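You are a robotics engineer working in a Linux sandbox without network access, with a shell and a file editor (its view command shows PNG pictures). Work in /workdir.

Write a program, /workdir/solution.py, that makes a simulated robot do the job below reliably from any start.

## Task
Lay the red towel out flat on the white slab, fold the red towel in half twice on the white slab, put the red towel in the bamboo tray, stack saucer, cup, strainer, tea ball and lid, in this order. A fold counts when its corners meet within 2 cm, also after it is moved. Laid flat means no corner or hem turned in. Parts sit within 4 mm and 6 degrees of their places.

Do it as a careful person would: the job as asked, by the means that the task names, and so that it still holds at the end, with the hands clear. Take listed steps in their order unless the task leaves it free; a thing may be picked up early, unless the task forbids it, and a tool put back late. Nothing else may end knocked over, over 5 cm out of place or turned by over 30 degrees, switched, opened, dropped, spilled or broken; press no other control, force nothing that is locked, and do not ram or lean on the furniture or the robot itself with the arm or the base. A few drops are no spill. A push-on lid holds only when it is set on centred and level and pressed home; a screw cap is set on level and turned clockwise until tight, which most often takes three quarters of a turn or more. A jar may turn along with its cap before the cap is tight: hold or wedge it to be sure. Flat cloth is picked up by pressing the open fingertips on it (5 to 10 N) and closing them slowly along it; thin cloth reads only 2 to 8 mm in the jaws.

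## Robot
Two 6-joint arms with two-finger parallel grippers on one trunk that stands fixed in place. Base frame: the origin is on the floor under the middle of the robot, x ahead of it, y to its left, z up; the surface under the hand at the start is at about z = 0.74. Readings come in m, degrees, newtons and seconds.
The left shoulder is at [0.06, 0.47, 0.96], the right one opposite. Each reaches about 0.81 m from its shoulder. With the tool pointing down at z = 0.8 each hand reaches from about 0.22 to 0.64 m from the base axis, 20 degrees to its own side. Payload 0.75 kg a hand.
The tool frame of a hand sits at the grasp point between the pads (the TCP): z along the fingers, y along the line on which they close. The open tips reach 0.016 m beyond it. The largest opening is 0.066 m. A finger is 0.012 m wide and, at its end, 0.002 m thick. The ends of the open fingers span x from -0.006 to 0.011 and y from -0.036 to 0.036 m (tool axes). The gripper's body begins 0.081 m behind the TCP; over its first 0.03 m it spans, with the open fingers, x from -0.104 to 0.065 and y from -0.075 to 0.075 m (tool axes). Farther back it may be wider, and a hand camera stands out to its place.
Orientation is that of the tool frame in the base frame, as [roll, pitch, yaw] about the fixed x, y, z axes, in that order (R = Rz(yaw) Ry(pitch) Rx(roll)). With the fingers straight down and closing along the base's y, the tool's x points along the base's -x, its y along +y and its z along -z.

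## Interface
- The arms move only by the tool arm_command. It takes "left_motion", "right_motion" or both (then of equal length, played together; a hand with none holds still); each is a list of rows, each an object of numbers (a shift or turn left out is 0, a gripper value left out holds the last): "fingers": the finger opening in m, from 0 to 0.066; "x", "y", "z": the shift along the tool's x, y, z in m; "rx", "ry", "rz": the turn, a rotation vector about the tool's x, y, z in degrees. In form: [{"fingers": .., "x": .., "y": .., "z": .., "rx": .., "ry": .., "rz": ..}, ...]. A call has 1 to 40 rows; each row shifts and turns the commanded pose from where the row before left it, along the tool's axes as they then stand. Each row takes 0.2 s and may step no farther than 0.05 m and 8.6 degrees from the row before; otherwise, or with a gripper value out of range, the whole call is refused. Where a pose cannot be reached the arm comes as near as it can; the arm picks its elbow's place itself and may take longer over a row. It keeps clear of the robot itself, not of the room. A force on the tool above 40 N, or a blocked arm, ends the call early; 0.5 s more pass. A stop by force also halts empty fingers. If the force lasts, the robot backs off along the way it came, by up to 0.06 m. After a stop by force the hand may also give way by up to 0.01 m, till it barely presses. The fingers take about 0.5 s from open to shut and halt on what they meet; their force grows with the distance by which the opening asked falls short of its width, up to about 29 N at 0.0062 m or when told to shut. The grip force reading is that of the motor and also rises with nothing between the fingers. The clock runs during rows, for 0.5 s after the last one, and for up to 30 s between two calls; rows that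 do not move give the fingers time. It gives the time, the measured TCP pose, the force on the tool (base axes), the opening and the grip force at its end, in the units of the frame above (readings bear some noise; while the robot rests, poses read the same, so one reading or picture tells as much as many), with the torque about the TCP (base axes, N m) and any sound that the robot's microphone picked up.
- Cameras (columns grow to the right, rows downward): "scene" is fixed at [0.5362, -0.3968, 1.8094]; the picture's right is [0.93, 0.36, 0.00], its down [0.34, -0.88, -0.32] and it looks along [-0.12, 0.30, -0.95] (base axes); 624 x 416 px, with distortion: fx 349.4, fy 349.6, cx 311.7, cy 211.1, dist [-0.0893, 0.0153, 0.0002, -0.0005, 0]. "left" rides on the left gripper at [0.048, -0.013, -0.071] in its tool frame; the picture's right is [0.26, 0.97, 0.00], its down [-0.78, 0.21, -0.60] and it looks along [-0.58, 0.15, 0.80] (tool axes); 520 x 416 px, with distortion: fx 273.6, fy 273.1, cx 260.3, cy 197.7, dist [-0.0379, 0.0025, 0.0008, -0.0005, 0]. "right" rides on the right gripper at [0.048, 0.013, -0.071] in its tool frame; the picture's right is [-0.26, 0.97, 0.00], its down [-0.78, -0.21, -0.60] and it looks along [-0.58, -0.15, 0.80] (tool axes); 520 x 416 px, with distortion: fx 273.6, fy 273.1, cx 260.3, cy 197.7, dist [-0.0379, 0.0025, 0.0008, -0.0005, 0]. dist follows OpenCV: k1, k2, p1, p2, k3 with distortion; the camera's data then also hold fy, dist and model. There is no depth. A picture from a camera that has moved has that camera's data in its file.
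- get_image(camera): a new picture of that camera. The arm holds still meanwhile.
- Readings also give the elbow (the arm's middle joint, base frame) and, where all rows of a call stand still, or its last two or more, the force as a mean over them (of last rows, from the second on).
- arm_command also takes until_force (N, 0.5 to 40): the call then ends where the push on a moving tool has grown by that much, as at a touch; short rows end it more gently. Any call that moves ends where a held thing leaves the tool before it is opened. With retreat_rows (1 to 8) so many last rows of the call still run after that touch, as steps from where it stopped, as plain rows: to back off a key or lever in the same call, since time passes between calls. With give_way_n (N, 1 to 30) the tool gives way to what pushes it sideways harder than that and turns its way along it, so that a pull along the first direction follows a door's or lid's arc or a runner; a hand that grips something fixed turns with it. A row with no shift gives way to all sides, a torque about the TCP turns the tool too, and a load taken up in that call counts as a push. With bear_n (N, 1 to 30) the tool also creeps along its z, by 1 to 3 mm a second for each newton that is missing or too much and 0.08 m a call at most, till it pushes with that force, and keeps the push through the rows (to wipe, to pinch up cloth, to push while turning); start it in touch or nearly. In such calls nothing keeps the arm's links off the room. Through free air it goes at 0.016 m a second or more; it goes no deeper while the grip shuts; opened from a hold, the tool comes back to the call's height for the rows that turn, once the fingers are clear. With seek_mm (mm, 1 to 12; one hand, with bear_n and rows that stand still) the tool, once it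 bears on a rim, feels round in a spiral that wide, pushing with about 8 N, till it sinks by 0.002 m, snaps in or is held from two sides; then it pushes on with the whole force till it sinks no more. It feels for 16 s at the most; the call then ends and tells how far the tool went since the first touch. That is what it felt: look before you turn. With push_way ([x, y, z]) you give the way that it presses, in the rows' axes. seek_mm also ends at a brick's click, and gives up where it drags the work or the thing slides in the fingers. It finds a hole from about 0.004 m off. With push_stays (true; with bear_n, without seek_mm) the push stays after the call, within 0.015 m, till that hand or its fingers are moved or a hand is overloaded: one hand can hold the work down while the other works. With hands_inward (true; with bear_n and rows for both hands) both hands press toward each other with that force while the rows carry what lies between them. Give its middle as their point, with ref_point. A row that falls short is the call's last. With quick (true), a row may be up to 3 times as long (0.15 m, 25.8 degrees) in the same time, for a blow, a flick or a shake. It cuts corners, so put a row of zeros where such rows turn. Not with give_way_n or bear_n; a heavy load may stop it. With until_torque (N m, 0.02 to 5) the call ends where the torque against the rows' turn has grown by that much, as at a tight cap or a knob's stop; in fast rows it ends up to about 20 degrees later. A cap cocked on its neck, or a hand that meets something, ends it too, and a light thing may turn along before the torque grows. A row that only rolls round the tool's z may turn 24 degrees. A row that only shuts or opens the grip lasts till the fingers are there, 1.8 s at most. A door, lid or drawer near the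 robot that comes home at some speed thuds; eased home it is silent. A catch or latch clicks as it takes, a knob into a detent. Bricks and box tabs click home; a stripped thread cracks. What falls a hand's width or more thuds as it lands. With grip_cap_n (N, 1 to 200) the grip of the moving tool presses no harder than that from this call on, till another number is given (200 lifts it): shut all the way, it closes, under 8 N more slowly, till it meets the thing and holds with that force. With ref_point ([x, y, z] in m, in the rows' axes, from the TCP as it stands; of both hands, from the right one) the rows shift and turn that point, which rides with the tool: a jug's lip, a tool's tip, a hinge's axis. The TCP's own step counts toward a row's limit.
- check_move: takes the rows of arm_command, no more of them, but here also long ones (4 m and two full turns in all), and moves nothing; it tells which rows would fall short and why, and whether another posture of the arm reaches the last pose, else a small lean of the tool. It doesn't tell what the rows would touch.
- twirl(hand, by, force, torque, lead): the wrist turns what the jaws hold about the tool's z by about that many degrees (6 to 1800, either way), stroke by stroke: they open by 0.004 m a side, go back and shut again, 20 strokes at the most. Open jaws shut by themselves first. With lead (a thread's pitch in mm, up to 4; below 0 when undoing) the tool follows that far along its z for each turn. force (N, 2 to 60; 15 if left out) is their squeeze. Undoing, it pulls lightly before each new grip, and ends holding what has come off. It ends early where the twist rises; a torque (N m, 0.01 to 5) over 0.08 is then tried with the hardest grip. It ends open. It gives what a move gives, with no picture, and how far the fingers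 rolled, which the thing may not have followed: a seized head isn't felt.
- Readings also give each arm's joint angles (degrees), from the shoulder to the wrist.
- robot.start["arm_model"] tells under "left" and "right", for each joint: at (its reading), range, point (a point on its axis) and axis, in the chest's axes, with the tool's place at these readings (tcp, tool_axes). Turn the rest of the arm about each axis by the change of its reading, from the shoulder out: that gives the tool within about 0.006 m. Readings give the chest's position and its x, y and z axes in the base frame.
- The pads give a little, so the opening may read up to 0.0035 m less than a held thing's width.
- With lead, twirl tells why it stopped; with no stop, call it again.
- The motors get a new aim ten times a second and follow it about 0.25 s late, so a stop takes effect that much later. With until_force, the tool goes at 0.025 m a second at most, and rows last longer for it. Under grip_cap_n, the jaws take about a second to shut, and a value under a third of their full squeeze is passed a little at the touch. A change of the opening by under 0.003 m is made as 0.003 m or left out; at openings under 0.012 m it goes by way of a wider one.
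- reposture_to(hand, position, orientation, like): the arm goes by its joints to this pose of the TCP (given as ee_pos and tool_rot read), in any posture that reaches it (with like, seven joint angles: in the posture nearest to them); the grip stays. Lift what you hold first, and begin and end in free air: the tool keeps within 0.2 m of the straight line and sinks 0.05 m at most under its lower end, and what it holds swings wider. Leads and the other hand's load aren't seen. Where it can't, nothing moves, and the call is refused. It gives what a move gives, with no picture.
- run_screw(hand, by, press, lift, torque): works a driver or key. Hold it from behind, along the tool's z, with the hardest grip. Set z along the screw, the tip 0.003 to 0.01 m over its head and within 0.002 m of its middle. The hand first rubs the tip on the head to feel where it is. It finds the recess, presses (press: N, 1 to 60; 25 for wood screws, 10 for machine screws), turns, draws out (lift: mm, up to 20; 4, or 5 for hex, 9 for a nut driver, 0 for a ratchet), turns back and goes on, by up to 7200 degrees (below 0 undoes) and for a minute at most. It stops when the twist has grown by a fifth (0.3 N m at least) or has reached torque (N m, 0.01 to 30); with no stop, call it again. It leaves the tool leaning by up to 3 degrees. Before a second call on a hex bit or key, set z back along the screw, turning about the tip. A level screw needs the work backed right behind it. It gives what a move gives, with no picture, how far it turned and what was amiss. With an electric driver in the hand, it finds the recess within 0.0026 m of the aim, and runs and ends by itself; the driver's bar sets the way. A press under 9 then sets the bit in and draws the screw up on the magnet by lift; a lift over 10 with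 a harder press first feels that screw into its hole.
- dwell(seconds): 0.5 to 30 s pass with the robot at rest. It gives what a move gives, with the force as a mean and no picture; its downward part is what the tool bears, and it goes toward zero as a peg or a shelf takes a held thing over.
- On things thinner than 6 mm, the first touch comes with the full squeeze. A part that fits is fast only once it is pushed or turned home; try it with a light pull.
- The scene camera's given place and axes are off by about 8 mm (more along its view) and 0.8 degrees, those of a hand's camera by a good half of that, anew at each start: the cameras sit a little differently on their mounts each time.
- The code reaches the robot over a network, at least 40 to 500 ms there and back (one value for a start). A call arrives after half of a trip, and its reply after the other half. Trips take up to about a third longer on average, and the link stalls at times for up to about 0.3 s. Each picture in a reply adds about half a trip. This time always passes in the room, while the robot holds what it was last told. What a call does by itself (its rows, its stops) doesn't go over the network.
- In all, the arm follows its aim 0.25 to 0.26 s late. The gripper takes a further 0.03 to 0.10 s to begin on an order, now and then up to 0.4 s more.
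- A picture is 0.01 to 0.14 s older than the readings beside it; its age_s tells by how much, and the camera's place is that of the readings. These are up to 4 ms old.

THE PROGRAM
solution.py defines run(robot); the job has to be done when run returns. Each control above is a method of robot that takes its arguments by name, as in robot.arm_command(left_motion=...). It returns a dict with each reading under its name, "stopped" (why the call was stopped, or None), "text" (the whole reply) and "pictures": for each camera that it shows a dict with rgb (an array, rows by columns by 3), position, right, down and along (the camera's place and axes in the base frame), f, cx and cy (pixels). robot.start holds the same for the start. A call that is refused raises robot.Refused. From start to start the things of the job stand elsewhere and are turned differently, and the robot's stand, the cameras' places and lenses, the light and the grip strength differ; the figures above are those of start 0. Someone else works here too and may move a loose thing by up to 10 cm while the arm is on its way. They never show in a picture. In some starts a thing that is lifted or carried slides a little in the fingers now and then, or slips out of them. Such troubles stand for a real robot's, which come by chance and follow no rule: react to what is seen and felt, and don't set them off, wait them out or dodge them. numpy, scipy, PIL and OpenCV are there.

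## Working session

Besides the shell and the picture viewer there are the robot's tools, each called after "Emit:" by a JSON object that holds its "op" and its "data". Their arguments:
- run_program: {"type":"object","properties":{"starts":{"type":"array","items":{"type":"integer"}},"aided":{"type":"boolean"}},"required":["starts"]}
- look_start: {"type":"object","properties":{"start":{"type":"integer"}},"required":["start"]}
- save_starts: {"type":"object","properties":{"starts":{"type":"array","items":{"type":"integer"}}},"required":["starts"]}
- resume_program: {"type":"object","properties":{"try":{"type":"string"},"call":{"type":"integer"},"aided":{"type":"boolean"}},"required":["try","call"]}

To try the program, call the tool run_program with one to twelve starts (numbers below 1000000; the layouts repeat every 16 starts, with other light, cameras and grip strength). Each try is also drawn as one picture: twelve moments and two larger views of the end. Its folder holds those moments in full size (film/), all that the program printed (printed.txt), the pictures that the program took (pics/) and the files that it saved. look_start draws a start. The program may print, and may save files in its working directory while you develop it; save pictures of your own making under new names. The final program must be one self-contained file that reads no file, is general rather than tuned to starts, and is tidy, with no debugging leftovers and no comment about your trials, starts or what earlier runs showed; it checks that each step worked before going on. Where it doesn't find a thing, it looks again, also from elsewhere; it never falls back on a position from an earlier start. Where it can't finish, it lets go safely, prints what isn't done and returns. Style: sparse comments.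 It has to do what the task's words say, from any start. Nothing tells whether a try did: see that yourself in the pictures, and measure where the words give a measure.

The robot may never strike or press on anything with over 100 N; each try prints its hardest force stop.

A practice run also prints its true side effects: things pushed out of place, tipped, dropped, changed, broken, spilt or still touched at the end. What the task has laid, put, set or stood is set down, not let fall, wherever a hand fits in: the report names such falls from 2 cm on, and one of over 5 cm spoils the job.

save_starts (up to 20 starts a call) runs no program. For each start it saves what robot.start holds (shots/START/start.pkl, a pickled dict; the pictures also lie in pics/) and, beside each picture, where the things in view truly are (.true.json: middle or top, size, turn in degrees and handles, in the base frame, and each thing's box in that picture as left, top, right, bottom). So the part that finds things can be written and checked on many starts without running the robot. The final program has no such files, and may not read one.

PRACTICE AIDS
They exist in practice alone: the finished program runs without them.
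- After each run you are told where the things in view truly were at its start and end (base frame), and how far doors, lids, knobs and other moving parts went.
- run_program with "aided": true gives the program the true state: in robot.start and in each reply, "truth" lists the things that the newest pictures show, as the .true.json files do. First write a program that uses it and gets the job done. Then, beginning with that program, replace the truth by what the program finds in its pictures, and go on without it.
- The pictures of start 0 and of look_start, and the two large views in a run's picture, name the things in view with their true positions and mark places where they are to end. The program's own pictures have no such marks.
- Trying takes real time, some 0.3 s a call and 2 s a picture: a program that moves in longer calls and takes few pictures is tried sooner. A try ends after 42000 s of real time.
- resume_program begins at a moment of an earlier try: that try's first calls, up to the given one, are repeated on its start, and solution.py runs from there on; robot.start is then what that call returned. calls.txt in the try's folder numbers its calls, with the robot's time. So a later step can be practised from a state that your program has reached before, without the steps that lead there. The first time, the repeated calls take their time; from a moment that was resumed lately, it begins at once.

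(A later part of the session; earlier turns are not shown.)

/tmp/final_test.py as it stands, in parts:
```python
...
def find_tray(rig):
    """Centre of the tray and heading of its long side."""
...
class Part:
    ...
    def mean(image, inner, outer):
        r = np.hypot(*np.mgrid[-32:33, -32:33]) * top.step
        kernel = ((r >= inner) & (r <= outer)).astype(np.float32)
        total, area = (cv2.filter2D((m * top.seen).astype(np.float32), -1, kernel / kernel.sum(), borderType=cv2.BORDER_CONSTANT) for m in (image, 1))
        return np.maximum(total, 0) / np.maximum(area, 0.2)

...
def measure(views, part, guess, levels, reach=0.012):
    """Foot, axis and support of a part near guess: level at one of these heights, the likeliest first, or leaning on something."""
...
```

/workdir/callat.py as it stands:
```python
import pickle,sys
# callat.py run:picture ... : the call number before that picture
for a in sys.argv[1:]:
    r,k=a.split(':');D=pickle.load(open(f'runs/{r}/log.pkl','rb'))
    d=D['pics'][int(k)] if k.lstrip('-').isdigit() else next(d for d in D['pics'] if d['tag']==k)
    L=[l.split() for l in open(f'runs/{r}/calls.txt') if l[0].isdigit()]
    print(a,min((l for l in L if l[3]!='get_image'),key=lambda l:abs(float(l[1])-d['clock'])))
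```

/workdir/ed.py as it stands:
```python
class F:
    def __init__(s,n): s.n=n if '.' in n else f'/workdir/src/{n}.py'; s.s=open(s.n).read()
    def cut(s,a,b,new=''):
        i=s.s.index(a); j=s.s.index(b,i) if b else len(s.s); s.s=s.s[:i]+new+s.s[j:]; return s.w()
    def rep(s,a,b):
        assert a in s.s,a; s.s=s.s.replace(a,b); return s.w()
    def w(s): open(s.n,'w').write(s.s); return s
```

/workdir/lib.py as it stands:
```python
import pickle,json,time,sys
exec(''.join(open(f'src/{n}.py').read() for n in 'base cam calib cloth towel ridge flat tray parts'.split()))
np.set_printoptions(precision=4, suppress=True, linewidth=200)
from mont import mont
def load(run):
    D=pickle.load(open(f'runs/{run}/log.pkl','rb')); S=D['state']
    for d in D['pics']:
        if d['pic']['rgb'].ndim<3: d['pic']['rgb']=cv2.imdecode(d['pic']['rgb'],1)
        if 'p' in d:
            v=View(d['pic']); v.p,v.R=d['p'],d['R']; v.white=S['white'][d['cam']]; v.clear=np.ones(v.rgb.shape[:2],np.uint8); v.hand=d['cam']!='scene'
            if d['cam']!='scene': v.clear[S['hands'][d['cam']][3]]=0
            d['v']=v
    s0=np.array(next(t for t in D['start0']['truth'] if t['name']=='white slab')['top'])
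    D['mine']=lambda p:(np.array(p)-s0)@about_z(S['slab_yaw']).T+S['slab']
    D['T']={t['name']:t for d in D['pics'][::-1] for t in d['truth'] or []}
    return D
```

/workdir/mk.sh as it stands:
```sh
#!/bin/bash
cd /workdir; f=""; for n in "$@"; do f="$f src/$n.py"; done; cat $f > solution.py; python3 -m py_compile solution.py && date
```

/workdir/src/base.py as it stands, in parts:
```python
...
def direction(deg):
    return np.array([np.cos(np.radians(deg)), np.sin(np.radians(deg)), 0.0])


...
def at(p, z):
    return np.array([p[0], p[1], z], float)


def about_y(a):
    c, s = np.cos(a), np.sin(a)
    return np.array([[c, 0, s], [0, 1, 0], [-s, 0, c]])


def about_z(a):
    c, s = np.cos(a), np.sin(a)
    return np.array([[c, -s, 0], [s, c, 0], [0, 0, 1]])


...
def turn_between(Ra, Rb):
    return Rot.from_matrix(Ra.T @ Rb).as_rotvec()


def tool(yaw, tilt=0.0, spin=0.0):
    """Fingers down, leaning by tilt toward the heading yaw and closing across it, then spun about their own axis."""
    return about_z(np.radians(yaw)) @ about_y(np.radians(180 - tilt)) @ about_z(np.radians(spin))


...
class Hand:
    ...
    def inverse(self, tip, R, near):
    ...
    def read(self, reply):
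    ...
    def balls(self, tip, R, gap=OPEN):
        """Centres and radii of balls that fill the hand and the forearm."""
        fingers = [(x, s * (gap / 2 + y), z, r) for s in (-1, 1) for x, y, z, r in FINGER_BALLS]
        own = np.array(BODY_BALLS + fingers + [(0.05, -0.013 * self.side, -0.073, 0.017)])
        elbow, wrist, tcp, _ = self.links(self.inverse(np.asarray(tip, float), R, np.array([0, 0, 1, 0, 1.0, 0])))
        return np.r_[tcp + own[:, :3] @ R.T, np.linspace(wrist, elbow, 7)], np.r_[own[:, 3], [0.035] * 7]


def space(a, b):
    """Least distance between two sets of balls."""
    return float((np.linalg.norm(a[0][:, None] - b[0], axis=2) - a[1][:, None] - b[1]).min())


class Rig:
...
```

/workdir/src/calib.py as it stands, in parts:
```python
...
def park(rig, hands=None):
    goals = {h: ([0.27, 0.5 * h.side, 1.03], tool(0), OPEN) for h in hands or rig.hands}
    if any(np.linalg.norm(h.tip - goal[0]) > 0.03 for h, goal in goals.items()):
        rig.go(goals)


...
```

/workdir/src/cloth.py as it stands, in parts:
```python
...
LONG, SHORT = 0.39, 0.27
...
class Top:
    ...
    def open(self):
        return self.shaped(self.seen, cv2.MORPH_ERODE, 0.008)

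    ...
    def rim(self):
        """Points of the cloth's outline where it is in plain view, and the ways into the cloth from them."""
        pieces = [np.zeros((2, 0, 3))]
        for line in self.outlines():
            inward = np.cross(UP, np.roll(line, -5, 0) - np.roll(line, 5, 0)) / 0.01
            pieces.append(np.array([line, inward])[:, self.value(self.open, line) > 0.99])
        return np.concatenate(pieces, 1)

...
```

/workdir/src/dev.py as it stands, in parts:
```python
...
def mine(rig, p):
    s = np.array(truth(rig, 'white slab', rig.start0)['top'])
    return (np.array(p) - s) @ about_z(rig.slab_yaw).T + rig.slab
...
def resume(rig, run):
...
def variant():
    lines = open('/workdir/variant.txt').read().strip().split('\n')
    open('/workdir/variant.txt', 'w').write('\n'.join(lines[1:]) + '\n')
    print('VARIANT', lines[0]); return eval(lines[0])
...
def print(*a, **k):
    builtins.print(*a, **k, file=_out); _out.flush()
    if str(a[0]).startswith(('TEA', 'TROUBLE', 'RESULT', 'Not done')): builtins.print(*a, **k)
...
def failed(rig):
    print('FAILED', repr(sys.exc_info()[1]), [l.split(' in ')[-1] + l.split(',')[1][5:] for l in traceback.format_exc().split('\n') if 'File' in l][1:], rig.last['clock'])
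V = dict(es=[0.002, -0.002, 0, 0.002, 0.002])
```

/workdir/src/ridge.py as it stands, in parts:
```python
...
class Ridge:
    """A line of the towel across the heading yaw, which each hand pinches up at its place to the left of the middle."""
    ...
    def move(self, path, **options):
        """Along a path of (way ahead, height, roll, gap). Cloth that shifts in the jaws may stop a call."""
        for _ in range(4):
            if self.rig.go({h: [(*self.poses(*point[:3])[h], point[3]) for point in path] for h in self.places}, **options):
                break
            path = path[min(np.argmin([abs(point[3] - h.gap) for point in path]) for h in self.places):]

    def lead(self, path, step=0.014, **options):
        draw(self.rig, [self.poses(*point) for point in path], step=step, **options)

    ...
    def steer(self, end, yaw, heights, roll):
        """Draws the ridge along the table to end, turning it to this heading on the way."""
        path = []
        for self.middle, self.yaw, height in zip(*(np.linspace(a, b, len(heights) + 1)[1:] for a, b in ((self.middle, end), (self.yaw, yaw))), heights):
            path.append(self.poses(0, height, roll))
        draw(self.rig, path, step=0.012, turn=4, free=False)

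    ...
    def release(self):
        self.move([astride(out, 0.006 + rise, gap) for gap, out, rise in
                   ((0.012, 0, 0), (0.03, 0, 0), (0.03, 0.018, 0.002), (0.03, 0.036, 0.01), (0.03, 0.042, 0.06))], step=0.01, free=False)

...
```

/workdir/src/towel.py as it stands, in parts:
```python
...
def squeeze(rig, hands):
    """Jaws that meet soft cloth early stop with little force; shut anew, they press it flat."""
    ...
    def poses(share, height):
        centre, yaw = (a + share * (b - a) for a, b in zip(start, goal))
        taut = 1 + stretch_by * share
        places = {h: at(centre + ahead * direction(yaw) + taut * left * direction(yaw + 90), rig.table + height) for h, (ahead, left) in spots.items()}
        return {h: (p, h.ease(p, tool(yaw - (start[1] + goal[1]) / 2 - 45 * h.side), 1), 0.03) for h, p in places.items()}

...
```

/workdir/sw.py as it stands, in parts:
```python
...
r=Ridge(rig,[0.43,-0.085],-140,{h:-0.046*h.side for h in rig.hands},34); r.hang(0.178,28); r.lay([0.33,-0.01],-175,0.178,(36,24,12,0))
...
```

```bash
cd /workdir; cat sw.py; cat > q17.py <<'E'
exec(open('lib.py').read())
class R: pass
D=pickle.load(open('runs/181_start123/log.pkl','rb')); r=R(); r.start=D['start0']; rig=Rig(r); S=D['state']
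for y in (-0.01,-0.06):
  ridge=Ridge(rig,at([0.35,y],0.74),-172.0,{rig.left: 0.012 - SHORT / 4, rig.right: SHORT / 4 - 0.021},32)
  ridge.tools = {h: tool(90 * h.side, 36) for h in rig.hands}
  def show(tag,pt):
    out=[]
    for roll in (0,15,30,45,60,75,90):
        try: P=ridge.poses(*pt,roll)
        except Trouble: out.append('X'); continue
        dev=[round(np.degrees(np.linalg.norm(turn_between(P[h][1],about_z(np.radians(ridge.yaw)) @ about_y(np.radians(roll)) @ ridge.tools[h])))) for h in rig.hands]
        B=[h.balls(*P[h],0.004) for h in rig.hands]
        out.append('%d:%s s%d z%d'%(roll,dev,space(*B)*1000,1000*min((b[0][:,2]-b[1])[:14].min()-0.74 for b in B)))
    print(y,tag,*out,sep=' | ')
  L=0.188; back,height=-0.125-0.9*L,0.012+1.12*L
  show('hang',(back,height)); show('sw0',(back+0.12,height-0.058)); show('sw1',(back+0.215,0.84*L-0.063)); show('mid',(-0.04,0.05)); show('end',(0,0.011))
  arm=np.array([0.12,-0.064,0]); c=ridge.middle-about_z(np.radians(ridge.yaw))@arm
  for ridge.yaw in (-152,-132,-112):
    ridge.middle=c+about_z(np.radians(ridge.yaw))@arm; show(ridge.yaw,(0,0.014))
E
python3 q17.py
```

```text
import pickle,types
exec('\n'.join('' if l.endswith('#D') and not l.startswith('V =') else l for n in 'base cam calib cloth towel ridge flat tray fold'.split() for l in open(f'src/{n}.py').read().split('\n')))
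np.set_printoptions(precision=1, suppress=True, linewidth=200)
start=pickle.load(open('shots/0/start.pkl','rb'))
def send(self,tracks,free=True,gain=1,**o):
    for steps in zip(*tracks.values()):
        s=''
        for h,(q,g) in zip(tracks,steps):
            b=h.order; a=h.order_for(q); h.q=q; h.gap=0.003; r=np.array(h.row(b,a))
            s+='%s tip %s tilt %2.0f len %3.0f turn %2.0f dq %-30s| '%(h.name[0],(h.tip*1e3).round().astype(int),np.degrees(np.arccos(min(1,-h.pose[1][2,2]))),np.linalg.norm(r[:3])*1e3,np.linalg.norm(r[3:]),np.degrees(a-b).round().astype(int))
        if o.get('quick'): print(s)
    return True
Rig.send=send
for y in (-0.035,0.01,-0.09):
    rig=Rig(types.SimpleNamespace(start=start)); rig.slab=np.array([0.448,y+0.02,0.74]); rig.border=y+0.26; park(rig); print('fold 1',y)
    r=Ridge(rig,[0.41,y],180,{h:-0.174*h.side for h in rig.hands}); r.hang(0.125); r.lay([0.355,y],180.0,0.125,(0,0,0,ROLL))
print('fold 2')
r=Ridge(rig,[0.43,-0.085],-140,{h:-0.046*h.side for h in rig.hands},34); r.hang(0.178,28); r.lay([0.33,-0.01],-175,0.178,(36,24,12,0))
print('lay out'); rig.slab[1]=0; rig.border=0.24; swing_down(rig,0.30,0.297,0.32)
-0.01 | hang | 0:[14, 40] s97 z209 | 15:[2, 24] s94 z218 | 30:[0, 10] s65 z223 | 45:[0, 0] s51 z218 | 60:[12, 2] s39 z197 | 75:[0, 4] s53 z160 | 90:[0, 0] s51 z145
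-0.01 | sw0 | 0:[0, 0] s51 z226 | 15:[0, 0] s51 z207 | 30:[2, 0] s48 z185 | 45:[10, 6] s62 z140 | 60:[0, 2] s53 z130 | 75:[0, 32] s52 z109 | 90:[0, 44] s71 z87
-0.01 | sw1 | 0:[0, 0] s51 z156 | 15:[2, 0] s47 z138 | 30:[12, 6] s17 z127 | 45:[0, 2] s54 z86 | 60:[0, 32] s36 z65 | 75:[0, 16] s46 z40 | 90:[0, 22] s55 z17
-0.01 | mid | 0:[0, 0] s51 z111 | 15:[10, 0] s29 z93 | 30:[6, 4] s70 z59 | 45:[0, 26] s27 z46 | 60:[0, 14] s40 z20 | 75:[0, 2] s50 z-4 | 90:[0, 0] s51 z-27
-0.01 | end | 0:[0, 0] s51 z72 | 15:[8, 0] s70 z40 | 30:[0, 0] s51 z31 | 45:[0, 32] s21 z7 | 60:[0, 0] s51 z-18 | 75:[0, 0] s51 z-43 | 90:[0, 0] s51 z-66
-0.01 | -152 | 0:[10, 0] s24 z75 | 15:[6, 0] s35 z57 | 30:[0, 2] s53 z31 | 45:[0, 0] s51 z10 | 60:[0, 0] s51 z-15 | 75:[0, 0] s51 z-40 | 90:[8, 0] s51 z-62
-0.01 | -132 | 0:[0, 0] s51 z75 | 15:[0, 0] s51 z57 | 30:[0, 4] s52 z34 | 45:[0, 0] s51 z10 | X | X | X
-0.01 | -112 | 0:[0, 0] s51 z75 | 15:[10, 0] s72 z57 | X | X | X | X | X
-0.06 | hang | 0:[20, 32] s97 z226 | 15:[8, 16] s86 z235 | 30:[0, 2] s53 z239 | 45:[0, 0] s51 z218 | 60:[8, 2] s42 z197 | 75:[0, 0] s51 z167 | 90:[0, 0] s51 z145
-0.06 | sw0 | 0:[0, 0] s51 z226 | 15:[0, 0] s51 z207 | 30:[0, 0] s51 z185 | 45:[8, 6] s32 z173 | 60:[0, 0] s51 z134 | 75:[0, 2] s50 z109 | 90:[0, 18] s56 z87
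-0.06 | sw1 | 0:[0, 0] s51 z156 | 15:[0, 0] s51 z138 | 30:[8, 2] s38 z111 | 45:[0, 0] s51 z90 | 60:[0, 34] s41 z65 | 75:[0, 46] s57 z40 | 90:[0, 58] s80 z17
-0.06 | mid | 0:[0, 0] s51 z111 | 15:[6, 0] s37 z93 | 30:[8, 2] s71 z56 | 45:[0, 0] s51 z46 | 60:[0, 40] s39 z20 | 75:[0, 30] s47 z-4 | 90:[0, 36] s62 z-26
-0.06 | end | 0:[0, 0] s51 z72 | 15:[12, 0] s22 z54 | 30:[2, 0] s56 z28 | 45:[0, 36] s26 z7 | 60:[0, 24] s35 z-18 | 75:[0, 14] s46 z-43 | 90:[0, 0] s51 z-66
-0.06 | -152 | 0:[6, 0] s35 z75 | 15:[0, 0] s51 z57 | 30:[0, 0] s51 z34 | 45:[0, 0] s51 z10 | 60:[0, 0] s51 z-15 | 75:[6, 0] s47 z-40 | X
-0.06 | -132 | 0:[0, 0] s51 z75 | 15:[0, 0] s51 z57 | 30:[2, 4] s55 z29 | X | X | X | X
-0.06 | -112 | 0:[16, 0] s85 z47 | X | X | X | X | X | X
```

```bash
cd /workdir; cat > p12.py <<'E'
import glob,re,sys,numpy as np
R=[]
for run in sys.argv[1:]:
  for d in sorted(glob.glob(f'runs/{run}_*')):
    S={}; last=None
    for l in open(d+'/mine.txt'):
        if l.startswith('CHECK'): ok=l.split()[1]
        m=re.match(r'(\w+) t=\d+ pairs (\d+) (\d+) cross (\d+) (\d+) all (\d+) (\[\[.*?\]\])',l)
        if not m: continue
        v=[int(m[i]) for i in range(2,7)]; c=np.array(eval(m[7])); xy=np.linalg.norm(c[:,None,:2]-c[:,:2],axis=2)
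        S[m[1]]=(v[4],max(v[:4]),round(xy.max()),round(max(xy[0,1],xy[2,3],xy[0,3],xy[1,2])))
        if m[1]=='FOLD' and last=='freed' and ok=='True': R.append([S[k] for k in ('touch','laid','steered','freed')]); print(d[5:],R[-1])
        last=m[1]
R=np.array(R); print(np.median(R,0)); print((R<20).mean(0).round(2)+0.5*(R==20).mean(0).round(2))
E
python3 p12.py 172 173 174 177 181; python3 - <<'E'
import pickle
D=pickle.load(open('/workdir/runs/181_start119/log.pkl','rb'))
for d in D['pics'][-12::5]:
    print(d['tag'],[t for t in d['truth'] if 'towel' in t['name']])
E
```

```text
172_start68 [(23, 23, 19, 19), (23, 23, 20, 20), (21, 21, 17, 17), (20, 20, 17, 17)]
172_start69 [(19, 19, 18, 18), (18, 18, 18, 18), (15, 15, 15, 15), (15, 15, 15, 15)]
172_start72 [(22, 20, 23, 20), (21, 19, 22, 19), (22, 19, 22, 19), (23, 20, 23, 20)]
172_start74 [(30, 30, 31, 30), (30, 30, 30, 29), (31, 30, 31, 30), (30, 30, 30, 28)]
172_start75 [(15, 12, 13, 11), (14, 11, 12, 10), (15, 12, 14, 11), (17, 14, 16, 12)]
172_start76 [(17, 14, 11, 9), (16, 13, 11, 9), (15, 13, 11, 10), (14, 14, 12, 10)]
172_start77 [(33, 33, 33, 33), (32, 32, 32, 32), (34, 34, 34, 34), (36, 36, 35, 35)]
172_start78 [(18, 16, 19, 13), (19, 17, 20, 14), (21, 20, 21, 17), (20, 19, 19, 17)]
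172_start79 [(25, 20, 25, 20), (25, 20, 25, 19), (25, 19, 24, 19), (24, 19, 25, 19)]
173_start80 [(11, 11, 9, 8), (12, 12, 10, 9), (13, 13, 12, 11), (13, 13, 12, 11)]
173_start82 [(17, 13, 14, 13), (16, 14, 14, 14), (15, 15, 15, 15), (16, 16, 16, 16)]
173_start83 [(23, 23, 23, 23), (20, 20, 20, 20), (19, 19, 19, 19), (19, 19, 19, 19)]
173_start85 [(14, 9, 13, 8), (12, 9, 11, 7), (17, 15, 18, 16), (16, 14, 16, 14)]
173_start87 [(12, 11, 12, 11), (13, 11, 14, 12), (16, 13, 15, 13), (17, 15, 17, 14)]
174_start100 [(13, 11, 11, 11), (13, 12, 11, 11), (14, 13, 14, 14), (14, 13, 14, 13)]
174_start102 [(13, 12, 13, 10), (13, 12, 12, 10), (19, 19, 19, 18), (21, 21, 21, 21)]
174_start103 [(16, 16, 15, 13), (16, 16, 15, 13), (18, 18, 18, 15), (21, 21, 20, 19)]
174_start92 [(14, 14, 13, 13), (14, 13, 13, 13), (19, 13, 18, 12), (20, 15, 19, 12)]
174_start92 [(22, 22, 22, 20), (22, 22, 22, 20), (27, 22, 27, 20), (29, 20, 29, 19)]
174_start93 [(51, 51, 51, 51), (48, 48, 48, 48), (48, 48, 47, 47), (48, 48, 48, 48)]
174_start94 [(22, 22, 12, 11), (22, 22, 11, 10), (21, 21, 11, 11), (21, 21, 12, 12)]
174_start96 [(21, 17, 20, 16), (19, 15, 19, 14), (19, 15, 18, 13), (19, 14, 18, 13)]
174_start99 [(17, 14, 15, 10), (17, 13, 15, 10), (19, 16, 19, 14), (20, 18, 20, 15)]
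177_start114 [(26, 17, 24, 15), (24, 16, 21, 15), (24, 16, 21, 15), (24, 16, 21, 15)]
181_start108 [(19, 19, 13, 13), (19, 19, 13, 13), (20, 20, 15, 15), (22, 21, 16, 15)]
181_start116 [(18, 15, 11, 11), (17, 14, 11, 11), (17, 15, 11, 10), (18, 15, 13, 11)]
181_start119 [(13, 10, 13, 9), (12, 9, 12, 8), (15, 11, 14, 10), (15, 12, 14, 11)]
181_start121 [(22, 14, 18, 14), (21, 13, 18, 14), (24, 17, 21, 12), (25, 18, 22, 14)]
181_start123 [(16, 15, 16, 12), (16, 15, 16, 12), (20, 19, 20, 16), (22, 21, 21, 19)]
181_start123 [(26, 26, 26, 26), (26, 26, 26, 26), (26, 26, 26, 26), (26, 26, 26, 26)]
181_start125 [(38, 38, 35, 35), (38, 38, 37, 35), (41, 41, 42, 39), (41, 41, 41, 38)]
181_start126 [(16, 14, 16, 14), (16, 13, 16, 14), (16, 14, 16, 13), (16, 13, 16, 14)]
[[18.5 16.  16.  13. ]
 [18.5 15.5 16.  14. ]
 [19.  17.5 18.  15. ]
 [20.  18.5 19.  15. ]]
[[0.56  0.69  0.675 0.765]
 [0.605 0.72  0.665 0.795]
 [0.56  0.72  0.635 0.825]
 [0.47  0.635 0.59  0.795]]
shut [{'name': 'red towel', 'centre': [0.394, -0.063, 0.744], 'corners': [[0.303, -0.13, 0.761], [0.423, -0.174, 0.755], [0.486, 0.009, 0.742], [0.357, 0.05, 0.749]], 'top_z': 0.761, 'own_corners': [[0.487, 0.005, 0.746], [0.482, -0.005, 0.741], [0.482, 0.0, 0.742], [0.486, 0.009, 0.742]], 'lies_open': 0.26}, {'name': 'towel tray', 'top': [0.361, -0.515, 0.746], 'size': [0.186, 0.246], 'yaw': 175.0}]
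stow [{'name': 'red towel', 'centre': [0.351, -0.5, 0.749], 'corners': [[0.28, -0.403, 0.753], [0.28, -0.598, 0.76], [0.412, -0.603, 0.755], [0.418, -0.404, 0.751]], 'top_z': 0.76, 'own_corners': [[0.418, -0.407, 0.753], [0.415, -0.409, 0.748], [0.414, -0.409, 0.749], [0.418, -0.404, 0.751]], 'lies_open': 0.26}, {'name': 'towel tray', 'top': [0.362, -0.52, 0.746], 'size': [0.186, 0.246], 'yaw': 175.0}]
find_tray [{'name': 'red towel', 'centre': [0.372, -0.362, 0.749], 'corners': [[0.271, -0.304, 0.751], [0.282, -0.441, 0.753], [0.475, -0.424, 0.761], [0.47, -0.292, 0.755]], 'top_z': 0.761, 'own_corners': [[0.273, -0.304, 0.753], [0.276, -0.306, 0.748], [0.276, -0.307, 0.749], [0.271, -0.304, 0.751]], 'lies_open': 0.26}, {'name': 'towel tray', 'top': [0.391, -0.348, 0.746], 'size': [0.186, 0.246], 'yaw': -90.0}]
```

```bash
cd /workdir; cat > q18.py <<'E'
exec(open('lib.py').read())
class R: pass
D=pickle.load(open('runs/181_start123/log.pkl','rb')); r=R(); r.start=D['start0']; rig=Rig(r); S=D['state']
SS=pickle.load(open('surveys.pkl','rb')); print(np.percentile([list(d['state']['slab'][:2])+[d['state']['border']] for d in SS.values() if d['state']['slab'] is not None and d['state'].get('border')],[0,10,50,90,100],axis=0))
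h=rig.right
for y in (-0.01,-0.08):
  arm=np.array([0.12,-0.064,0]); c=at([0.35,y],0.74)-about_z(np.radians(-172))@arm
  ridge=Ridge(rig,c+about_z(np.radians(-112))@arm,-112,{h:0.0}); print(ridge.middle)
  for pt in [(0,0.006,36),(0,0.025,48),(0,0.04,60),(0,0.06,72),(0,0.08,84),(0.04,0.06,72),(0.04,0.08,84),(0.05,0.04,60),(0.06,0.014,36),(0.06,0.014,18),(0.06,0.014,0)]:
        try: P=ridge.poses(*pt)
        except Trouble: print('X'); continue
        dev=round(np.degrees(np.linalg.norm(turn_between(P[h][1],about_z(np.radians(ridge.yaw)) @ about_y(np.radians(pt[2])) @ ridge.tools[h]))))
        b=h.balls(*P[h],0.004)
        print(pt,dev,np.degrees(h.inverse(*P[h],np.array([0,0,1,0,1.,0]))).round(),'z %d'%(1000*((b[0][:,2]-b[1])[:14].min()-0.74)))
E
python3 q18.py; python3 callat.py 181_start123:freed 181_start120:freed 181_start116:freed
```

```text
[[ 0.4412 -0.0742  0.1037]
 [ 0.4454 -0.0227  0.1614]
 [ 0.4525 -0.0136  0.2263]
 [ 0.5048  0.0319  0.271 ]
 [ 0.5073  0.0838  0.283 ]]
[ 0.3734 -0.144   0.74  ]
(0, 0.006, 36) 0 [ 38.  31. 123. 106.  18. -42.] z 38
(0, 0.025, 48) 0 [ 35.  30. 129. 129.  32. -68.] z 33
(0, 0.04, 60) 0 [ 32.  33. 132. 137.  49. -79.] z 23
(0, 0.06, 72) 0 [ 29.  37. 134. 139.  65. -84.] z 18
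(0, 0.08, 84) 0 [ 28.  42. 134. 140.  81. -87.] z 14
(0.04, 0.06, 72) 0 [ 23.  36. 140. 135.  69. -87.] z 18
(0.04, 0.08, 84) 0 [ 22.  42. 139. 134.  85. -91.] z 14
(0.05, 0.04, 60) 0 [ 25.  31. 140. 133.  54. -83.] z 23
(0.06, 0.014, 36) 0 [ 32.  25. 134. 112.  22. -55.] z 46
(0.06, 0.014, 18) 0 [ 38.  24. 123.  28.  20.  35.] z 78
(0.06, 0.014, 0) 0 [ 43.  29. 109.   0.  42.  65.] z 101
[ 0.3734 -0.214   0.74  ]
(0, 0.006, 36) 0 [ 27.  27. 131. 106.  24. -53.] z 38
(0, 0.025, 48) 0 [ 22.  28. 136. 120.  38. -71.] z 33
(0, 0.04, 60) 0 [ 18.  32. 138. 125.  54. -81.] z 23
(0, 0.06, 72) 0 [ 15.  36. 139. 126.  70. -86.] z 18
(0, 0.08, 84) 0 [ 13.  42. 138. 125.  84. -90.] z 14
(0.04, 0.06, 72) 0 [  7.  36. 144. 119.  72. -90.] z 18
(0.04, 0.08, 84) 0 [  5.  42. 142. 117.  86. -94.] z 14
(0.05, 0.04, 60) 0 [  9.  31. 144. 118.  58. -85.] z 23
(0.06, 0.014, 36) 0 [ 18.  22. 140. 105.  28. -60.] z 46
(0.06, 0.014, 18) 0 [ 27.  20. 131.  39.  19.  13.] z 78
(0.06, 0.014, 0) 0 [ 34.  24. 119.   0.  37.  56.] z 101
181_start123:freed ['286', '496.0', 's', 'arm_command']
181_start120:freed ['349', '609.2', 's', 'arm_command']
181_start116:freed ['333', '653.4', 's', 'arm_command']
```

```bash
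cd /workdir
python3 - <<'E'
from ed import F
f=F('fold')
f.rep('''def stow(rig, ridge):
    """Takes the packet by its raised fold and draws it into the tray over the near rim."""
    centre, yaw = find_tray(rig)
    ridge = Ridge(''','''def take_fold(rig, ridge):
    """Takes the packet by its raised fold with one hand."""
    ridge = Ridge(''')
f=F('fold')
f.rep('''    squeeze(rig, [rig.right])
    ridge.steer(''','''    squeeze(rig, [rig.right])
    return ridge


def stow(rig, ridge):
    """Draws the packet into the tray over the near rim."""
    centre, yaw = find_tray(rig)
    ridge = take_fold(rig, ridge)
    ridge.steer(''')
E
cat > src/e65.py <<'E'

def job(rig):
    V.update(variant())
    resume(rig, '181')
    arm = np.array([0.12, -0.064, 0]); c = at([0.35, min(-0.01, rig.border - 0.2)], rig.table) - about_z(np.radians(-172)) @ arm
    ridge = Ridge(rig, c + about_z(np.radians(-112)) @ arm, -112.0, {})
    park(rig)
    ridge = take_fold(rig, ridge)
    for k, path in enumerate(V['paths']):
        ridge.lead(path, free=False); ridge.show('p%d' % k, [rig.right] if k % 2 else [])
    ridge.middle = ridge.middle + path[-1][0] * direction(ridge.yaw)
    if path[-1][2]: ridge.release()
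    else: ridge.move([(gap / 2, 0.014, 0, gap) for gap in (0.012, 0.03, 0.05)] + [(0.025, 0.08, 0, 0.05)], step=0.012, free=False)
    ridge.show('freed', [rig.right])
    if V.get('stow'):
        rig.leeway = 0.02
        try: stow(rig, ridge)
        except Slip: failed(rig)
E
cat > variant.txt <<'E'
dict(stow=1,paths=[[(0,0.025,48),(0,0.04,60)],[(0,0.06,72)],[(0,0.08,84)],[(0.04,0.08,84)],[(0.06,0.04,60),(0.07,0.014,36)],[(0.065,0.014,0)]])
E
./mk.sh base cam calib cloth dev towel ridge flat tray fold parts tea e65; cat dog.txt
```

```text
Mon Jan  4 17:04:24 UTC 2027
2400
```

Emit:
{"op": "resume_program", "data": {"try": "181_start123", "call": 286, "aided": true}}

```text
start 123: the program ran to its end; ended at 554 s after 52 calls; force stops 0; side effects: towel tray was pushed out of place; picture: runs/182_start123/film.png
truly, at the start (base frame, m): red towel middle [0.598, 0.093, 0.761], its own corners [[0.636, 0.204, 0.742], [0.543, 0.086, 0.741], [0.574, -0.04, 0.741], [0.655, 0.157, 0.741]], 24% lying open; white slab top [0.498, 0.03, 0.74], turned -90.0 degrees; towel tray top [0.462, -0.335, 0.746], turned -120.0 degrees; green saucer middle [0.381, 0.341, 0.757], turned -93.0 degrees; green tea cup middle [0.542, 0.432, 0.783], turned -154.0 degrees; tea strainer middle [0.497, 0.316, 0.771], turned -93.0 degrees; pressed tea ball middle [0.584, 0.312, 0.762], turned -94.0 degrees; green cup lid middle [0.676, 0.446, 0.756], turned -137.0 degrees; tea board middle [0.474, 0.365, 0.747], turned -93.0 degrees; bamboo tray middle [0.462, -0.335, 0.751], turned -120.0 degrees
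truly, at the end (base frame, m): red towel middle [0.394, -0.499, 0.749], its own corners [[0.46, -0.409, 0.755], [0.46, -0.41, 0.747], [0.46, -0.409, 0.749], [0.462, -0.405, 0.75]], 26% lying open; white slab top [0.498, 0.03, 0.74], turned -90.0 degrees; towel tray top [0.403, -0.516, 0.746], turned 177.0 degrees; green saucer middle [0.381, 0.341, 0.757], turned -93.0 degrees; green tea cup middle [0.542, 0.432, 0.783], turned -154.0 degrees; tea strainer middle [0.497, 0.316, 0.771], turned -93.0 degrees; pressed tea ball middle [0.584, 0.312, 0.762], turned -94.0 degrees; green cup lid middle [0.676, 0.446, 0.756], turned -137.0 degrees; bamboo tray middle [0.403, -0.516, 0.751], turned 177.0 degrees; tea board middle [0.474, 0.365, 0.747], turned -93.0 degrees
```

```bash
cd /workdir; cut -c1-200 runs/182*/mine.txt
```

```text
VARIANT dict(stow=1,paths=[[(0,0.025,48),(0,0.04,60)],[(0,0.06,72)],[(0,0.08,84)],[(0.04,0.08,84)],[(0.06,0.04,60),(0.07,0.014,36)],[(0.065,0.014,0)]])
before t=510 pairs 21 11 cross 8 11 all 22 [[-167, 62, 9], [-149, 67, 1], [-159, 63, 2], [-170, 64, 1]] hands [-552, -342, 282] [25, 0, 21] 0.066 0.0479
shut t=513 pairs 21 12 cross 8 10 all 22 [[-175, 62, 9], [-156, 66, 1], [-165, 62, 2], [-177, 63, 2]] hands [-552, -342, 282] [1, 4, 10] 0.066 0.0034
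   grip 33.3
p0 t=514 pairs 20 11 cross 8 11 all 21 [[-175, 62, 9], [-157, 67, 1], [-167, 62, 2], [-178, 62, 2]] hands [-552, -342, 282] [0, 1, 41] 0.066 0.0031
p1 t=516 pairs 19 10 cross 7 11 all 21 [[-167, 61, 8], [-150, 64, 1], [-160, 60, 2], [-170, 61, 2]] hands [-552, -342, 282] [0, 2, 61] 0.066 0.0031
p2 t=517 pairs 17 9 cross 6 11 all 19 [[-155, 60, 7], [-140, 64, 1], [-150, 60, 2], [-159, 60, 2]] hands [-552, -342, 282] [-1, 2, 82] 0.066 0.0031
p3 t=518 pairs 16 9 cross 6 10 all 18 [[-116, 59, 7], [-101, 63, 1], [-110, 59, 2], [-119, 60, 2]] hands [-552, -342, 282] [37, 2, 84] 0.066 0.0031
p4 t=520 pairs 18 9 cross 8 11 all 19 [[-115, 58, 9], [-100, 63, 1], [-110, 59, 2], [-119, 59, 2]] hands [-552, -342, 282] [68, 3, 17] 0.066 0.0029
p5 t=522 pairs 17 9 cross 8 11 all 19 [[-114, 57, 9], [-99, 62, 1], [-109, 57, 2], [-118, 57, 2]] hands [-552, -342, 282] [62, 3, 17] 0.066 0.0031
freed t=525 pairs 17 9 cross 8 11 all 19 [[-179, 57, 9], [-164, 62, 1], [-174, 57, 2], [-183, 57, 2]] hands [-617, -342, 282] [25, 3, 82] 0.066 0.0503
   tray [ 0.4009 -0.507   0.7602] -94.5 0.87
   tray [ 0.3982 -0.5109  0.7602] -94.0 0.86
before t=536 pairs 17 9 cross 8 11 all 19 [[-173, 57, 9], [-158, 62, 1], [-168, 57, 2], [-177, 57, 2]] hands [-611, -342, 282] [26, -1, 18] 0.066 0.0479
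shut t=539 pairs 17 9 cross 9 11 all 19 [[-173, 57, 9], [-159, 61, 1], [-169, 56, 2], [-178, 58, 2]] hands [-611, -342, 282] [2, -1, 6] 0.066 0.0037
   grip 33.5
entry t=543 pairs 17 9 cross 9 11 all 19 [[-175, 41, 9], [-162, 46, 1], [-171, 41, 2], [-180, 41, 2]] hands [-801, -203, 282] [-3, -2, 49] 0.066 0.0037
down t=548 pairs 8 5 cross 7 2 all 8 [[-112, 52, 15], [-111, 52, 7], [-112, 52, 9], [-116, 54, 10]] hands [-1001, -203, 282] [72, 0, 10] 0.066 0.0037
   sheet 1.026 yaw -92 [100. 102.  91. 102.] [-3. -2. 12.  2.] [4. 8. 3. 1.] [ 1. -3.] 201
CHECK True [[7, 7, 5, 4, -1, -7, -11], [5, 4, 4, 5, 4, 4, 3]]
FOLD t=553 pairs 8 5 cross 7 2 all 8 [[-99, 67, 15], [-98, 67, 7], [-99, 67, 9], [-103, 69, 10]]
```

```bash
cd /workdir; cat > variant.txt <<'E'
dict(paths=[[(0,0.025,48),(0,0.04,60),(-0.005,0.06,72),(-0.018,0.08,84)],[(-0.04,0.11,90)],[(-0.065,0.14,90)],[(-0.08,0.16,90)],[(-0.03,0.11,90),(0,0.08,84)],[(0.02,0.04,60),(0.03,0.014,36)],[(0.025,0.014,0)]])
dict(paths=[[(0,0.025,48),(0,0.04,60),(-0.005,0.06,72),(-0.018,0.08,84)],[(-0.04,0.11,100)],[(-0.06,0.14,115)],[(-0.075,0.16,120)],[(-0.02,0.11,100),(0.01,0.08,84)],[(0.03,0.04,60),(0.04,0.014,36)],[(0.035,0.014,0)]])
E
```

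```text
(no output)
```

Emit:
{"op": "resume_program", "data": {"try": "181_start123", "call": 286, "aided": true}}

```text
start 123: the program ran to its end; ended at 528 s after 31 calls; force stops 0; side effects: towel tray was pushed out of place; picture: runs/183_start123/film.png
truly, at the start (base frame, m): red towel middle [0.598, 0.093, 0.761], its own corners [[0.636, 0.204, 0.742], [0.543, 0.086, 0.741], [0.574, -0.04, 0.741], [0.655, 0.157, 0.741]], 24% lying open; white slab top [0.498, 0.03, 0.74], turned -90.0 degrees; towel tray top [0.462, -0.335, 0.746], turned -120.0 degrees; green saucer middle [0.381, 0.341, 0.757], turned -93.0 degrees; green tea cup middle [0.542, 0.432, 0.783], turned -154.0 degrees; tea strainer middle [0.497, 0.316, 0.771], turned -93.0 degrees; pressed tea ball middle [0.584, 0.312, 0.762], turned -94.0 degrees; green cup lid middle [0.676, 0.446, 0.756], turned -137.0 degrees; tea board middle [0.474, 0.365, 0.747], turned -93.0 degrees; bamboo tray middle [0.462, -0.335, 0.751], turned -120.0 degrees
truly, at the end (base frame, m): red towel middle [0.392, -0.085, 0.744], its own corners [[0.487, -0.025, 0.751], [0.485, -0.035, 0.741], [0.486, -0.027, 0.742], [0.489, -0.022, 0.744]], 26% lying open; white slab top [0.498, 0.03, 0.74], turned -90.0 degrees; towel tray top [0.402, -0.509, 0.746], turned 177.0 degrees; green saucer middle [0.381, 0.341, 0.757], turned -93.0 degrees; green tea cup middle [0.542, 0.432, 0.783], turned -154.0 degrees; tea strainer middle [0.497, 0.316, 0.771], turned -93.0 degrees; pressed tea ball middle [0.584, 0.312, 0.762], turned -94.0 degrees; green cup lid middle [0.676, 0.446, 0.756], turned -137.0 degrees; bamboo tray middle [0.402, -0.509, 0.751], turned 177.0 degrees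; tea board middle [0.474, 0.365, 0.747], turned -93.0 degrees
```

Emit:
{"op": "resume_program", "data": {"try": "181_start123", "call": 286, "aided": true}}

```text
start 123: the program ran to its end; ended at 529 s after 32 calls; force stops 0; side effects: towel tray was pushed out of place; picture: runs/184_start123/film.png
truly, at the start (base frame, m): red towel middle [0.598, 0.093, 0.761], its own corners [[0.636, 0.204, 0.742], [0.543, 0.086, 0.741], [0.574, -0.04, 0.741], [0.655, 0.157, 0.741]], 24% lying open; white slab top [0.498, 0.03, 0.74], turned -90.0 degrees; towel tray top [0.462, -0.335, 0.746], turned -120.0 degrees; green saucer middle [0.381, 0.341, 0.757], turned -93.0 degrees; green tea cup middle [0.542, 0.432, 0.783], turned -154.0 degrees; tea strainer middle [0.497, 0.316, 0.771], turned -93.0 degrees; pressed tea ball middle [0.584, 0.312, 0.762], turned -94.0 degrees; green cup lid middle [0.676, 0.446, 0.756], turned -137.0 degrees; tea board middle [0.474, 0.365, 0.747], turned -93.0 degrees; bamboo tray middle [0.462, -0.335, 0.751], turned -120.0 degrees
truly, at the end (base frame, m): red towel middle [0.386, -0.099, 0.744], its own corners [[0.481, -0.053, 0.75], [0.479, -0.044, 0.742], [0.479, -0.037, 0.744], [0.48, -0.033, 0.745]], 26% lying open; white slab top [0.498, 0.03, 0.74], turned -90.0 degrees; towel tray top [0.402, -0.509, 0.746], turned 177.0 degrees; green saucer middle [0.381, 0.341, 0.757], turned -93.0 degrees; green tea cup middle [0.542, 0.432, 0.783], turned -154.0 degrees; tea strainer middle [0.497, 0.316, 0.771], turned -93.0 degrees; pressed tea ball middle [0.584, 0.312, 0.762], turned -94.0 degrees; green cup lid middle [0.676, 0.446, 0.756], turned -137.0 degrees; bamboo tray middle [0.402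, -0.509, 0.751], turned 177.0 degrees; tea board middle [0.474, 0.365, 0.747], turned -93.0 degrees
```

```bash
cd /workdir; cut -c1-200 runs/18[34]*/mine.txt
```

```text
VARIANT dict(paths=[[(0,0.025,48),(0,0.04,60),(-0.005,0.06,72),(-0.018,0.08,84)],[(-0.04,0.11,90)],[(-0.065,0.14,90)],[(-0.08,0.16,90)],[(-0.03,0.11,90),(0,0.08,84)],[(0.02,0.04,60),(0.03,0.014,36)],[
before t=508 pairs 21 11 cross 8 11 all 22 [[-167, 62, 9], [-149, 67, 1], [-159, 63, 2], [-170, 64, 1]] hands [-552, -342, 283] [25, 2, 21] 0.066 0.0479
shut t=511 pairs 21 11 cross 7 11 all 21 [[-176, 62, 9], [-157, 67, 1], [-167, 62, 2], [-178, 62, 2]] hands [-552, -342, 283] [0, 4, 10] 0.066 0.0034
   grip 32.8
p0 t=514 pairs 18 10 cross 6 11 all 20 [[-172, 62, 7], [-156, 66, 1], [-166, 61, 2], [-176, 62, 2]] hands [-552, -342, 283] [-19, 2, 82] 0.066 0.0031
p1 t=515 pairs 16 10 cross 5 10 all 20 [[-169, 62, 4], [-154, 66, 1], [-163, 62, 1], [-173, 63, 1]] hands [-552, -342, 283] [-42, 1, 113] 0.066 0.0031
p2 t=516 pairs 15 10 cross 5 10 all 19 [[-155, 65, 3], [-140, 66, 1], [-149, 63, 1], [-159, 66, 1]] hands [-552, -342, 283] [-65, 2, 142] 0.066 0.0031
p3 t=518 pairs 9 6 cross 8 9 all 15 [[-138, 65, 5], [-130, 66, 1], [-139, 64, 1], [-145, 67, 1]] hands [-552, -342, 283] [-80, 1, 162] 0.066 0.0031
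p4 t=520 pairs 13 6 cross 7 9 all 15 [[-141, 66, 10], [-131, 65, 1], [-140, 64, 3], [-145, 66, 4]] hands [-552, -342, 283] [-1, -1, 82] 0.066 0.0031
p5 t=523 pairs 14 5 cross 8 9 all 14 [[-147, 62, 11], [-137, 65, 1], [-145, 62, 2], [-150, 63, 4]] hands [-552, -342, 283] [27, 3, 17] 0.066 0.0029
p6 t=525 pairs 14 6 cross 8 9 all 15 [[-146, 61, 11], [-136, 63, 1], [-145, 61, 2], [-151, 62, 4]] hands [-552, -342, 283] [22, 2, 17] 0.066 0.0029
freed t=527 pairs 14 6 cross 8 8 all 14 [[-172, 61, 11], [-162, 63, 1], [-170, 61, 2], [-176, 62, 4]] hands [-577, -342, 283] [25, 2, 81] 0.066 0.0503
VARIANT dict(paths=[[(0,0.025,48),(0,0.04,60),(-0.005,0.06,72),(-0.018,0.08,84)],[(-0.04,0.11,100)],[(-0.06,0.14,115)],[(-0.075,0.16,120)],[(-0.02,0.11,100),(0.01,0.08,84)],[(0.03,0.04,60),(0.04,0.014
before t=509 pairs 21 11 cross 8 11 all 22 [[-167, 62, 9], [-149, 67, 1], [-159, 63, 2], [-170, 64, 1]] hands [-552, -341, 282] [25, 1, 20] 0.066 0.0479
shut t=512 pairs 21 11 cross 8 11 all 22 [[-174, 62, 9], [-155, 66, 1], [-165, 62, 2], [-176, 63, 2]] hands [-552, -341, 282] [1, 5, 9] 0.066 0.0037
   grip 33.2
p0 t=515 pairs 16 9 cross 6 10 all 19 [[-169, 63, 7], [-154, 66, 1], [-163, 62, 2], [-172, 64, 2]] hands [-552, -341, 282] [-19, 0, 81] 0.066 0.0032
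p1 t=516 pairs 13 8 cross 7 11 all 18 [[-161, 64, 5], [-149, 67, 1], [-159, 63, 2], [-166, 65, 2]] hands [-552, -341, 282] [-40, 2, 111] 0.066 0.0032
p2 t=517 pairs 6 6 cross 21 11 all 21 [[-128, 69, 4], [-132, 67, 1], [-143, 64, 1], [-149, 67, 1]] hands [-552, -341, 282] [-60, 2, 141] 0.066 0.0031
p3 t=519 pairs 15 4 cross 24 7 all 24 [[-108, 68, 12], [-118, 65, 1], [-125, 64, 1], [-129, 66, 1]] hands [-552, -341, 282] [-76, 2, 161] 0.066 0.0031
p4 t=522 pairs 13 4 cross 21 7 all 21 [[-111, 70, 10], [-120, 66, 2], [-127, 64, 4], [-131, 65, 5]] hands [-552, -341, 282] [8, 1, 82] 0.066 0.0031
p5 t=524 pairs 11 5 cross 20 7 all 20 [[-119, 69, 9], [-127, 64, 2], [-133, 61, 4], [-138, 61, 5]] hands [-552, -341, 282] [38, 2, 17] 0.066 0.0029
p6 t=526 pairs 12 4 cross 21 7 all 21 [[-118, 66, 9], [-127, 60, 2], [-133, 58, 4], [-137, 57, 5]] hands [-552, -341, 282] [33, 2, 16] 0.066 0.0029
freed t=528 pairs 12 4 cross 21 7 all 21 [[-154, 66, 10], [-162, 60, 2], [-168, 58, 4], [-172, 57, 5]] hands [-587, -341, 282] [26, 2, 81] 0.066 0.0503
```

```bash
cd /workdir; cat > variant.txt <<'E'
dict(paths=[[(0,0.025,48),(0,0.04,60),(-0.008,0.06,72),(-0.022,0.08,84),(-0.05,0.11,90),(-0.08,0.14,95)],[(-0.10,0.16,98)],[(-0.11,0.175,98)],[(-0.085,0.15,95),(-0.04,0.11,90),(-0.01,0.08,84)],[(0.01,0.04,60),(0.02,0.014,36),(0.015,0.014,0)]])
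dict(paths=[[(0,0.025,48),(0,0.04,60),(-0.008,0.06,72),(-0.022,0.08,80),(-0.05,0.11,80),(-0.08,0.14,80)],[(-0.11,0.175,80)],[(-0.115,0.187,80)],[(-0.07,0.16,90),(-0.02,0.11,90),(0.01,0.08,84)],[(0.03,0.04,60),(0.04,0.014,36),(0.035,0.014,0)]])
E
```

```text
(no output)
```

Emit:
{"op": "resume_program", "data": {"try": "181_start123", "call": 286, "aided": true}}

```text
start 123: the program ran to its end; ended at 528 s after 27 calls; force stops 0; side effects: towel tray was pushed out of place; picture: runs/185_start123/film.png
truly, at the start (base frame, m): red towel middle [0.598, 0.093, 0.761], its own corners [[0.636, 0.204, 0.742], [0.543, 0.086, 0.741], [0.574, -0.04, 0.741], [0.655, 0.157, 0.741]], 24% lying open; white slab top [0.498, 0.03, 0.74], turned -90.0 degrees; towel tray top [0.462, -0.335, 0.746], turned -120.0 degrees; green saucer middle [0.381, 0.341, 0.757], turned -93.0 degrees; green tea cup middle [0.542, 0.432, 0.783], turned -154.0 degrees; tea strainer middle [0.497, 0.316, 0.771], turned -93.0 degrees; pressed tea ball middle [0.584, 0.312, 0.762], turned -94.0 degrees; green cup lid middle [0.676, 0.446, 0.756], turned -137.0 degrees; tea board middle [0.474, 0.365, 0.747], turned -93.0 degrees; bamboo tray middle [0.462, -0.335, 0.751], turned -120.0 degrees
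truly, at the end (base frame, m): red towel middle [0.395, -0.078, 0.744], its own corners [[0.489, -0.027, 0.75], [0.489, -0.022, 0.742], [0.488, -0.014, 0.743], [0.489, -0.01, 0.745]], 26% lying open; white slab top [0.498, 0.03, 0.74], turned -90.0 degrees; towel tray top [0.402, -0.509, 0.746], turned 177.0 degrees; green saucer middle [0.381, 0.341, 0.757], turned -93.0 degrees; green tea cup middle [0.542, 0.432, 0.783], turned -154.0 degrees; tea strainer middle [0.497, 0.316, 0.771], turned -93.0 degrees; pressed tea ball middle [0.584, 0.312, 0.762], turned -94.0 degrees; green cup lid middle [0.676, 0.446, 0.756], turned -137.0 degrees; bamboo tray middle [0.402, -0.509, 0.751], turned 177.0 degrees; tea board middle [0.474, 0.365, 0.747], turned -93.0 degrees
```

Emit:
{"op": "resume_program", "data": {"try": "181_start123", "call": 286, "aided": true}}

```text
start 123: the program ran to its end; ended at 528 s after 26 calls; force stops 0; side effects: towel tray was pushed out of place; picture: runs/186_start123/film.png
truly, at the start (base frame, m): red towel middle [0.598, 0.093, 0.761], its own corners [[0.636, 0.204, 0.742], [0.543, 0.086, 0.741], [0.574, -0.04, 0.741], [0.655, 0.157, 0.741]], 24% lying open; white slab top [0.498, 0.03, 0.74], turned -90.0 degrees; towel tray top [0.462, -0.335, 0.746], turned -120.0 degrees; green saucer middle [0.381, 0.341, 0.757], turned -93.0 degrees; green tea cup middle [0.542, 0.432, 0.783], turned -154.0 degrees; tea strainer middle [0.497, 0.316, 0.771], turned -93.0 degrees; pressed tea ball middle [0.584, 0.312, 0.762], turned -94.0 degrees; green cup lid middle [0.676, 0.446, 0.756], turned -137.0 degrees; tea board middle [0.474, 0.365, 0.747], turned -93.0 degrees; bamboo tray middle [0.462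, -0.335, 0.751], turned -120.0 degrees
truly, at the end (base frame, m): red towel middle [0.381, -0.093, 0.747], its own corners [[0.484, -0.041, 0.748], [0.463, -0.045, 0.742], [0.465, -0.033, 0.746], [0.46, -0.026, 0.741]], 28% lying open; white slab top [0.498, 0.03, 0.74], turned -90.0 degrees; towel tray top [0.402, -0.509, 0.746], turned 177.0 degrees; green saucer middle [0.381, 0.341, 0.757], turned -93.0 degrees; green tea cup middle [0.542, 0.432, 0.783], turned -154.0 degrees; tea strainer middle [0.497, 0.316, 0.771], turned -93.0 degrees; pressed tea ball middle [0.584, 0.312, 0.762], turned -94.0 degrees; green cup lid middle [0.676, 0.446, 0.756], turned -137.0 degrees; bamboo tray middle [0.402, -0.509, 0.751], turned 177.0 degrees; tea board middle [0.474, 0.365, 0.747], turned -93.0 degrees
```

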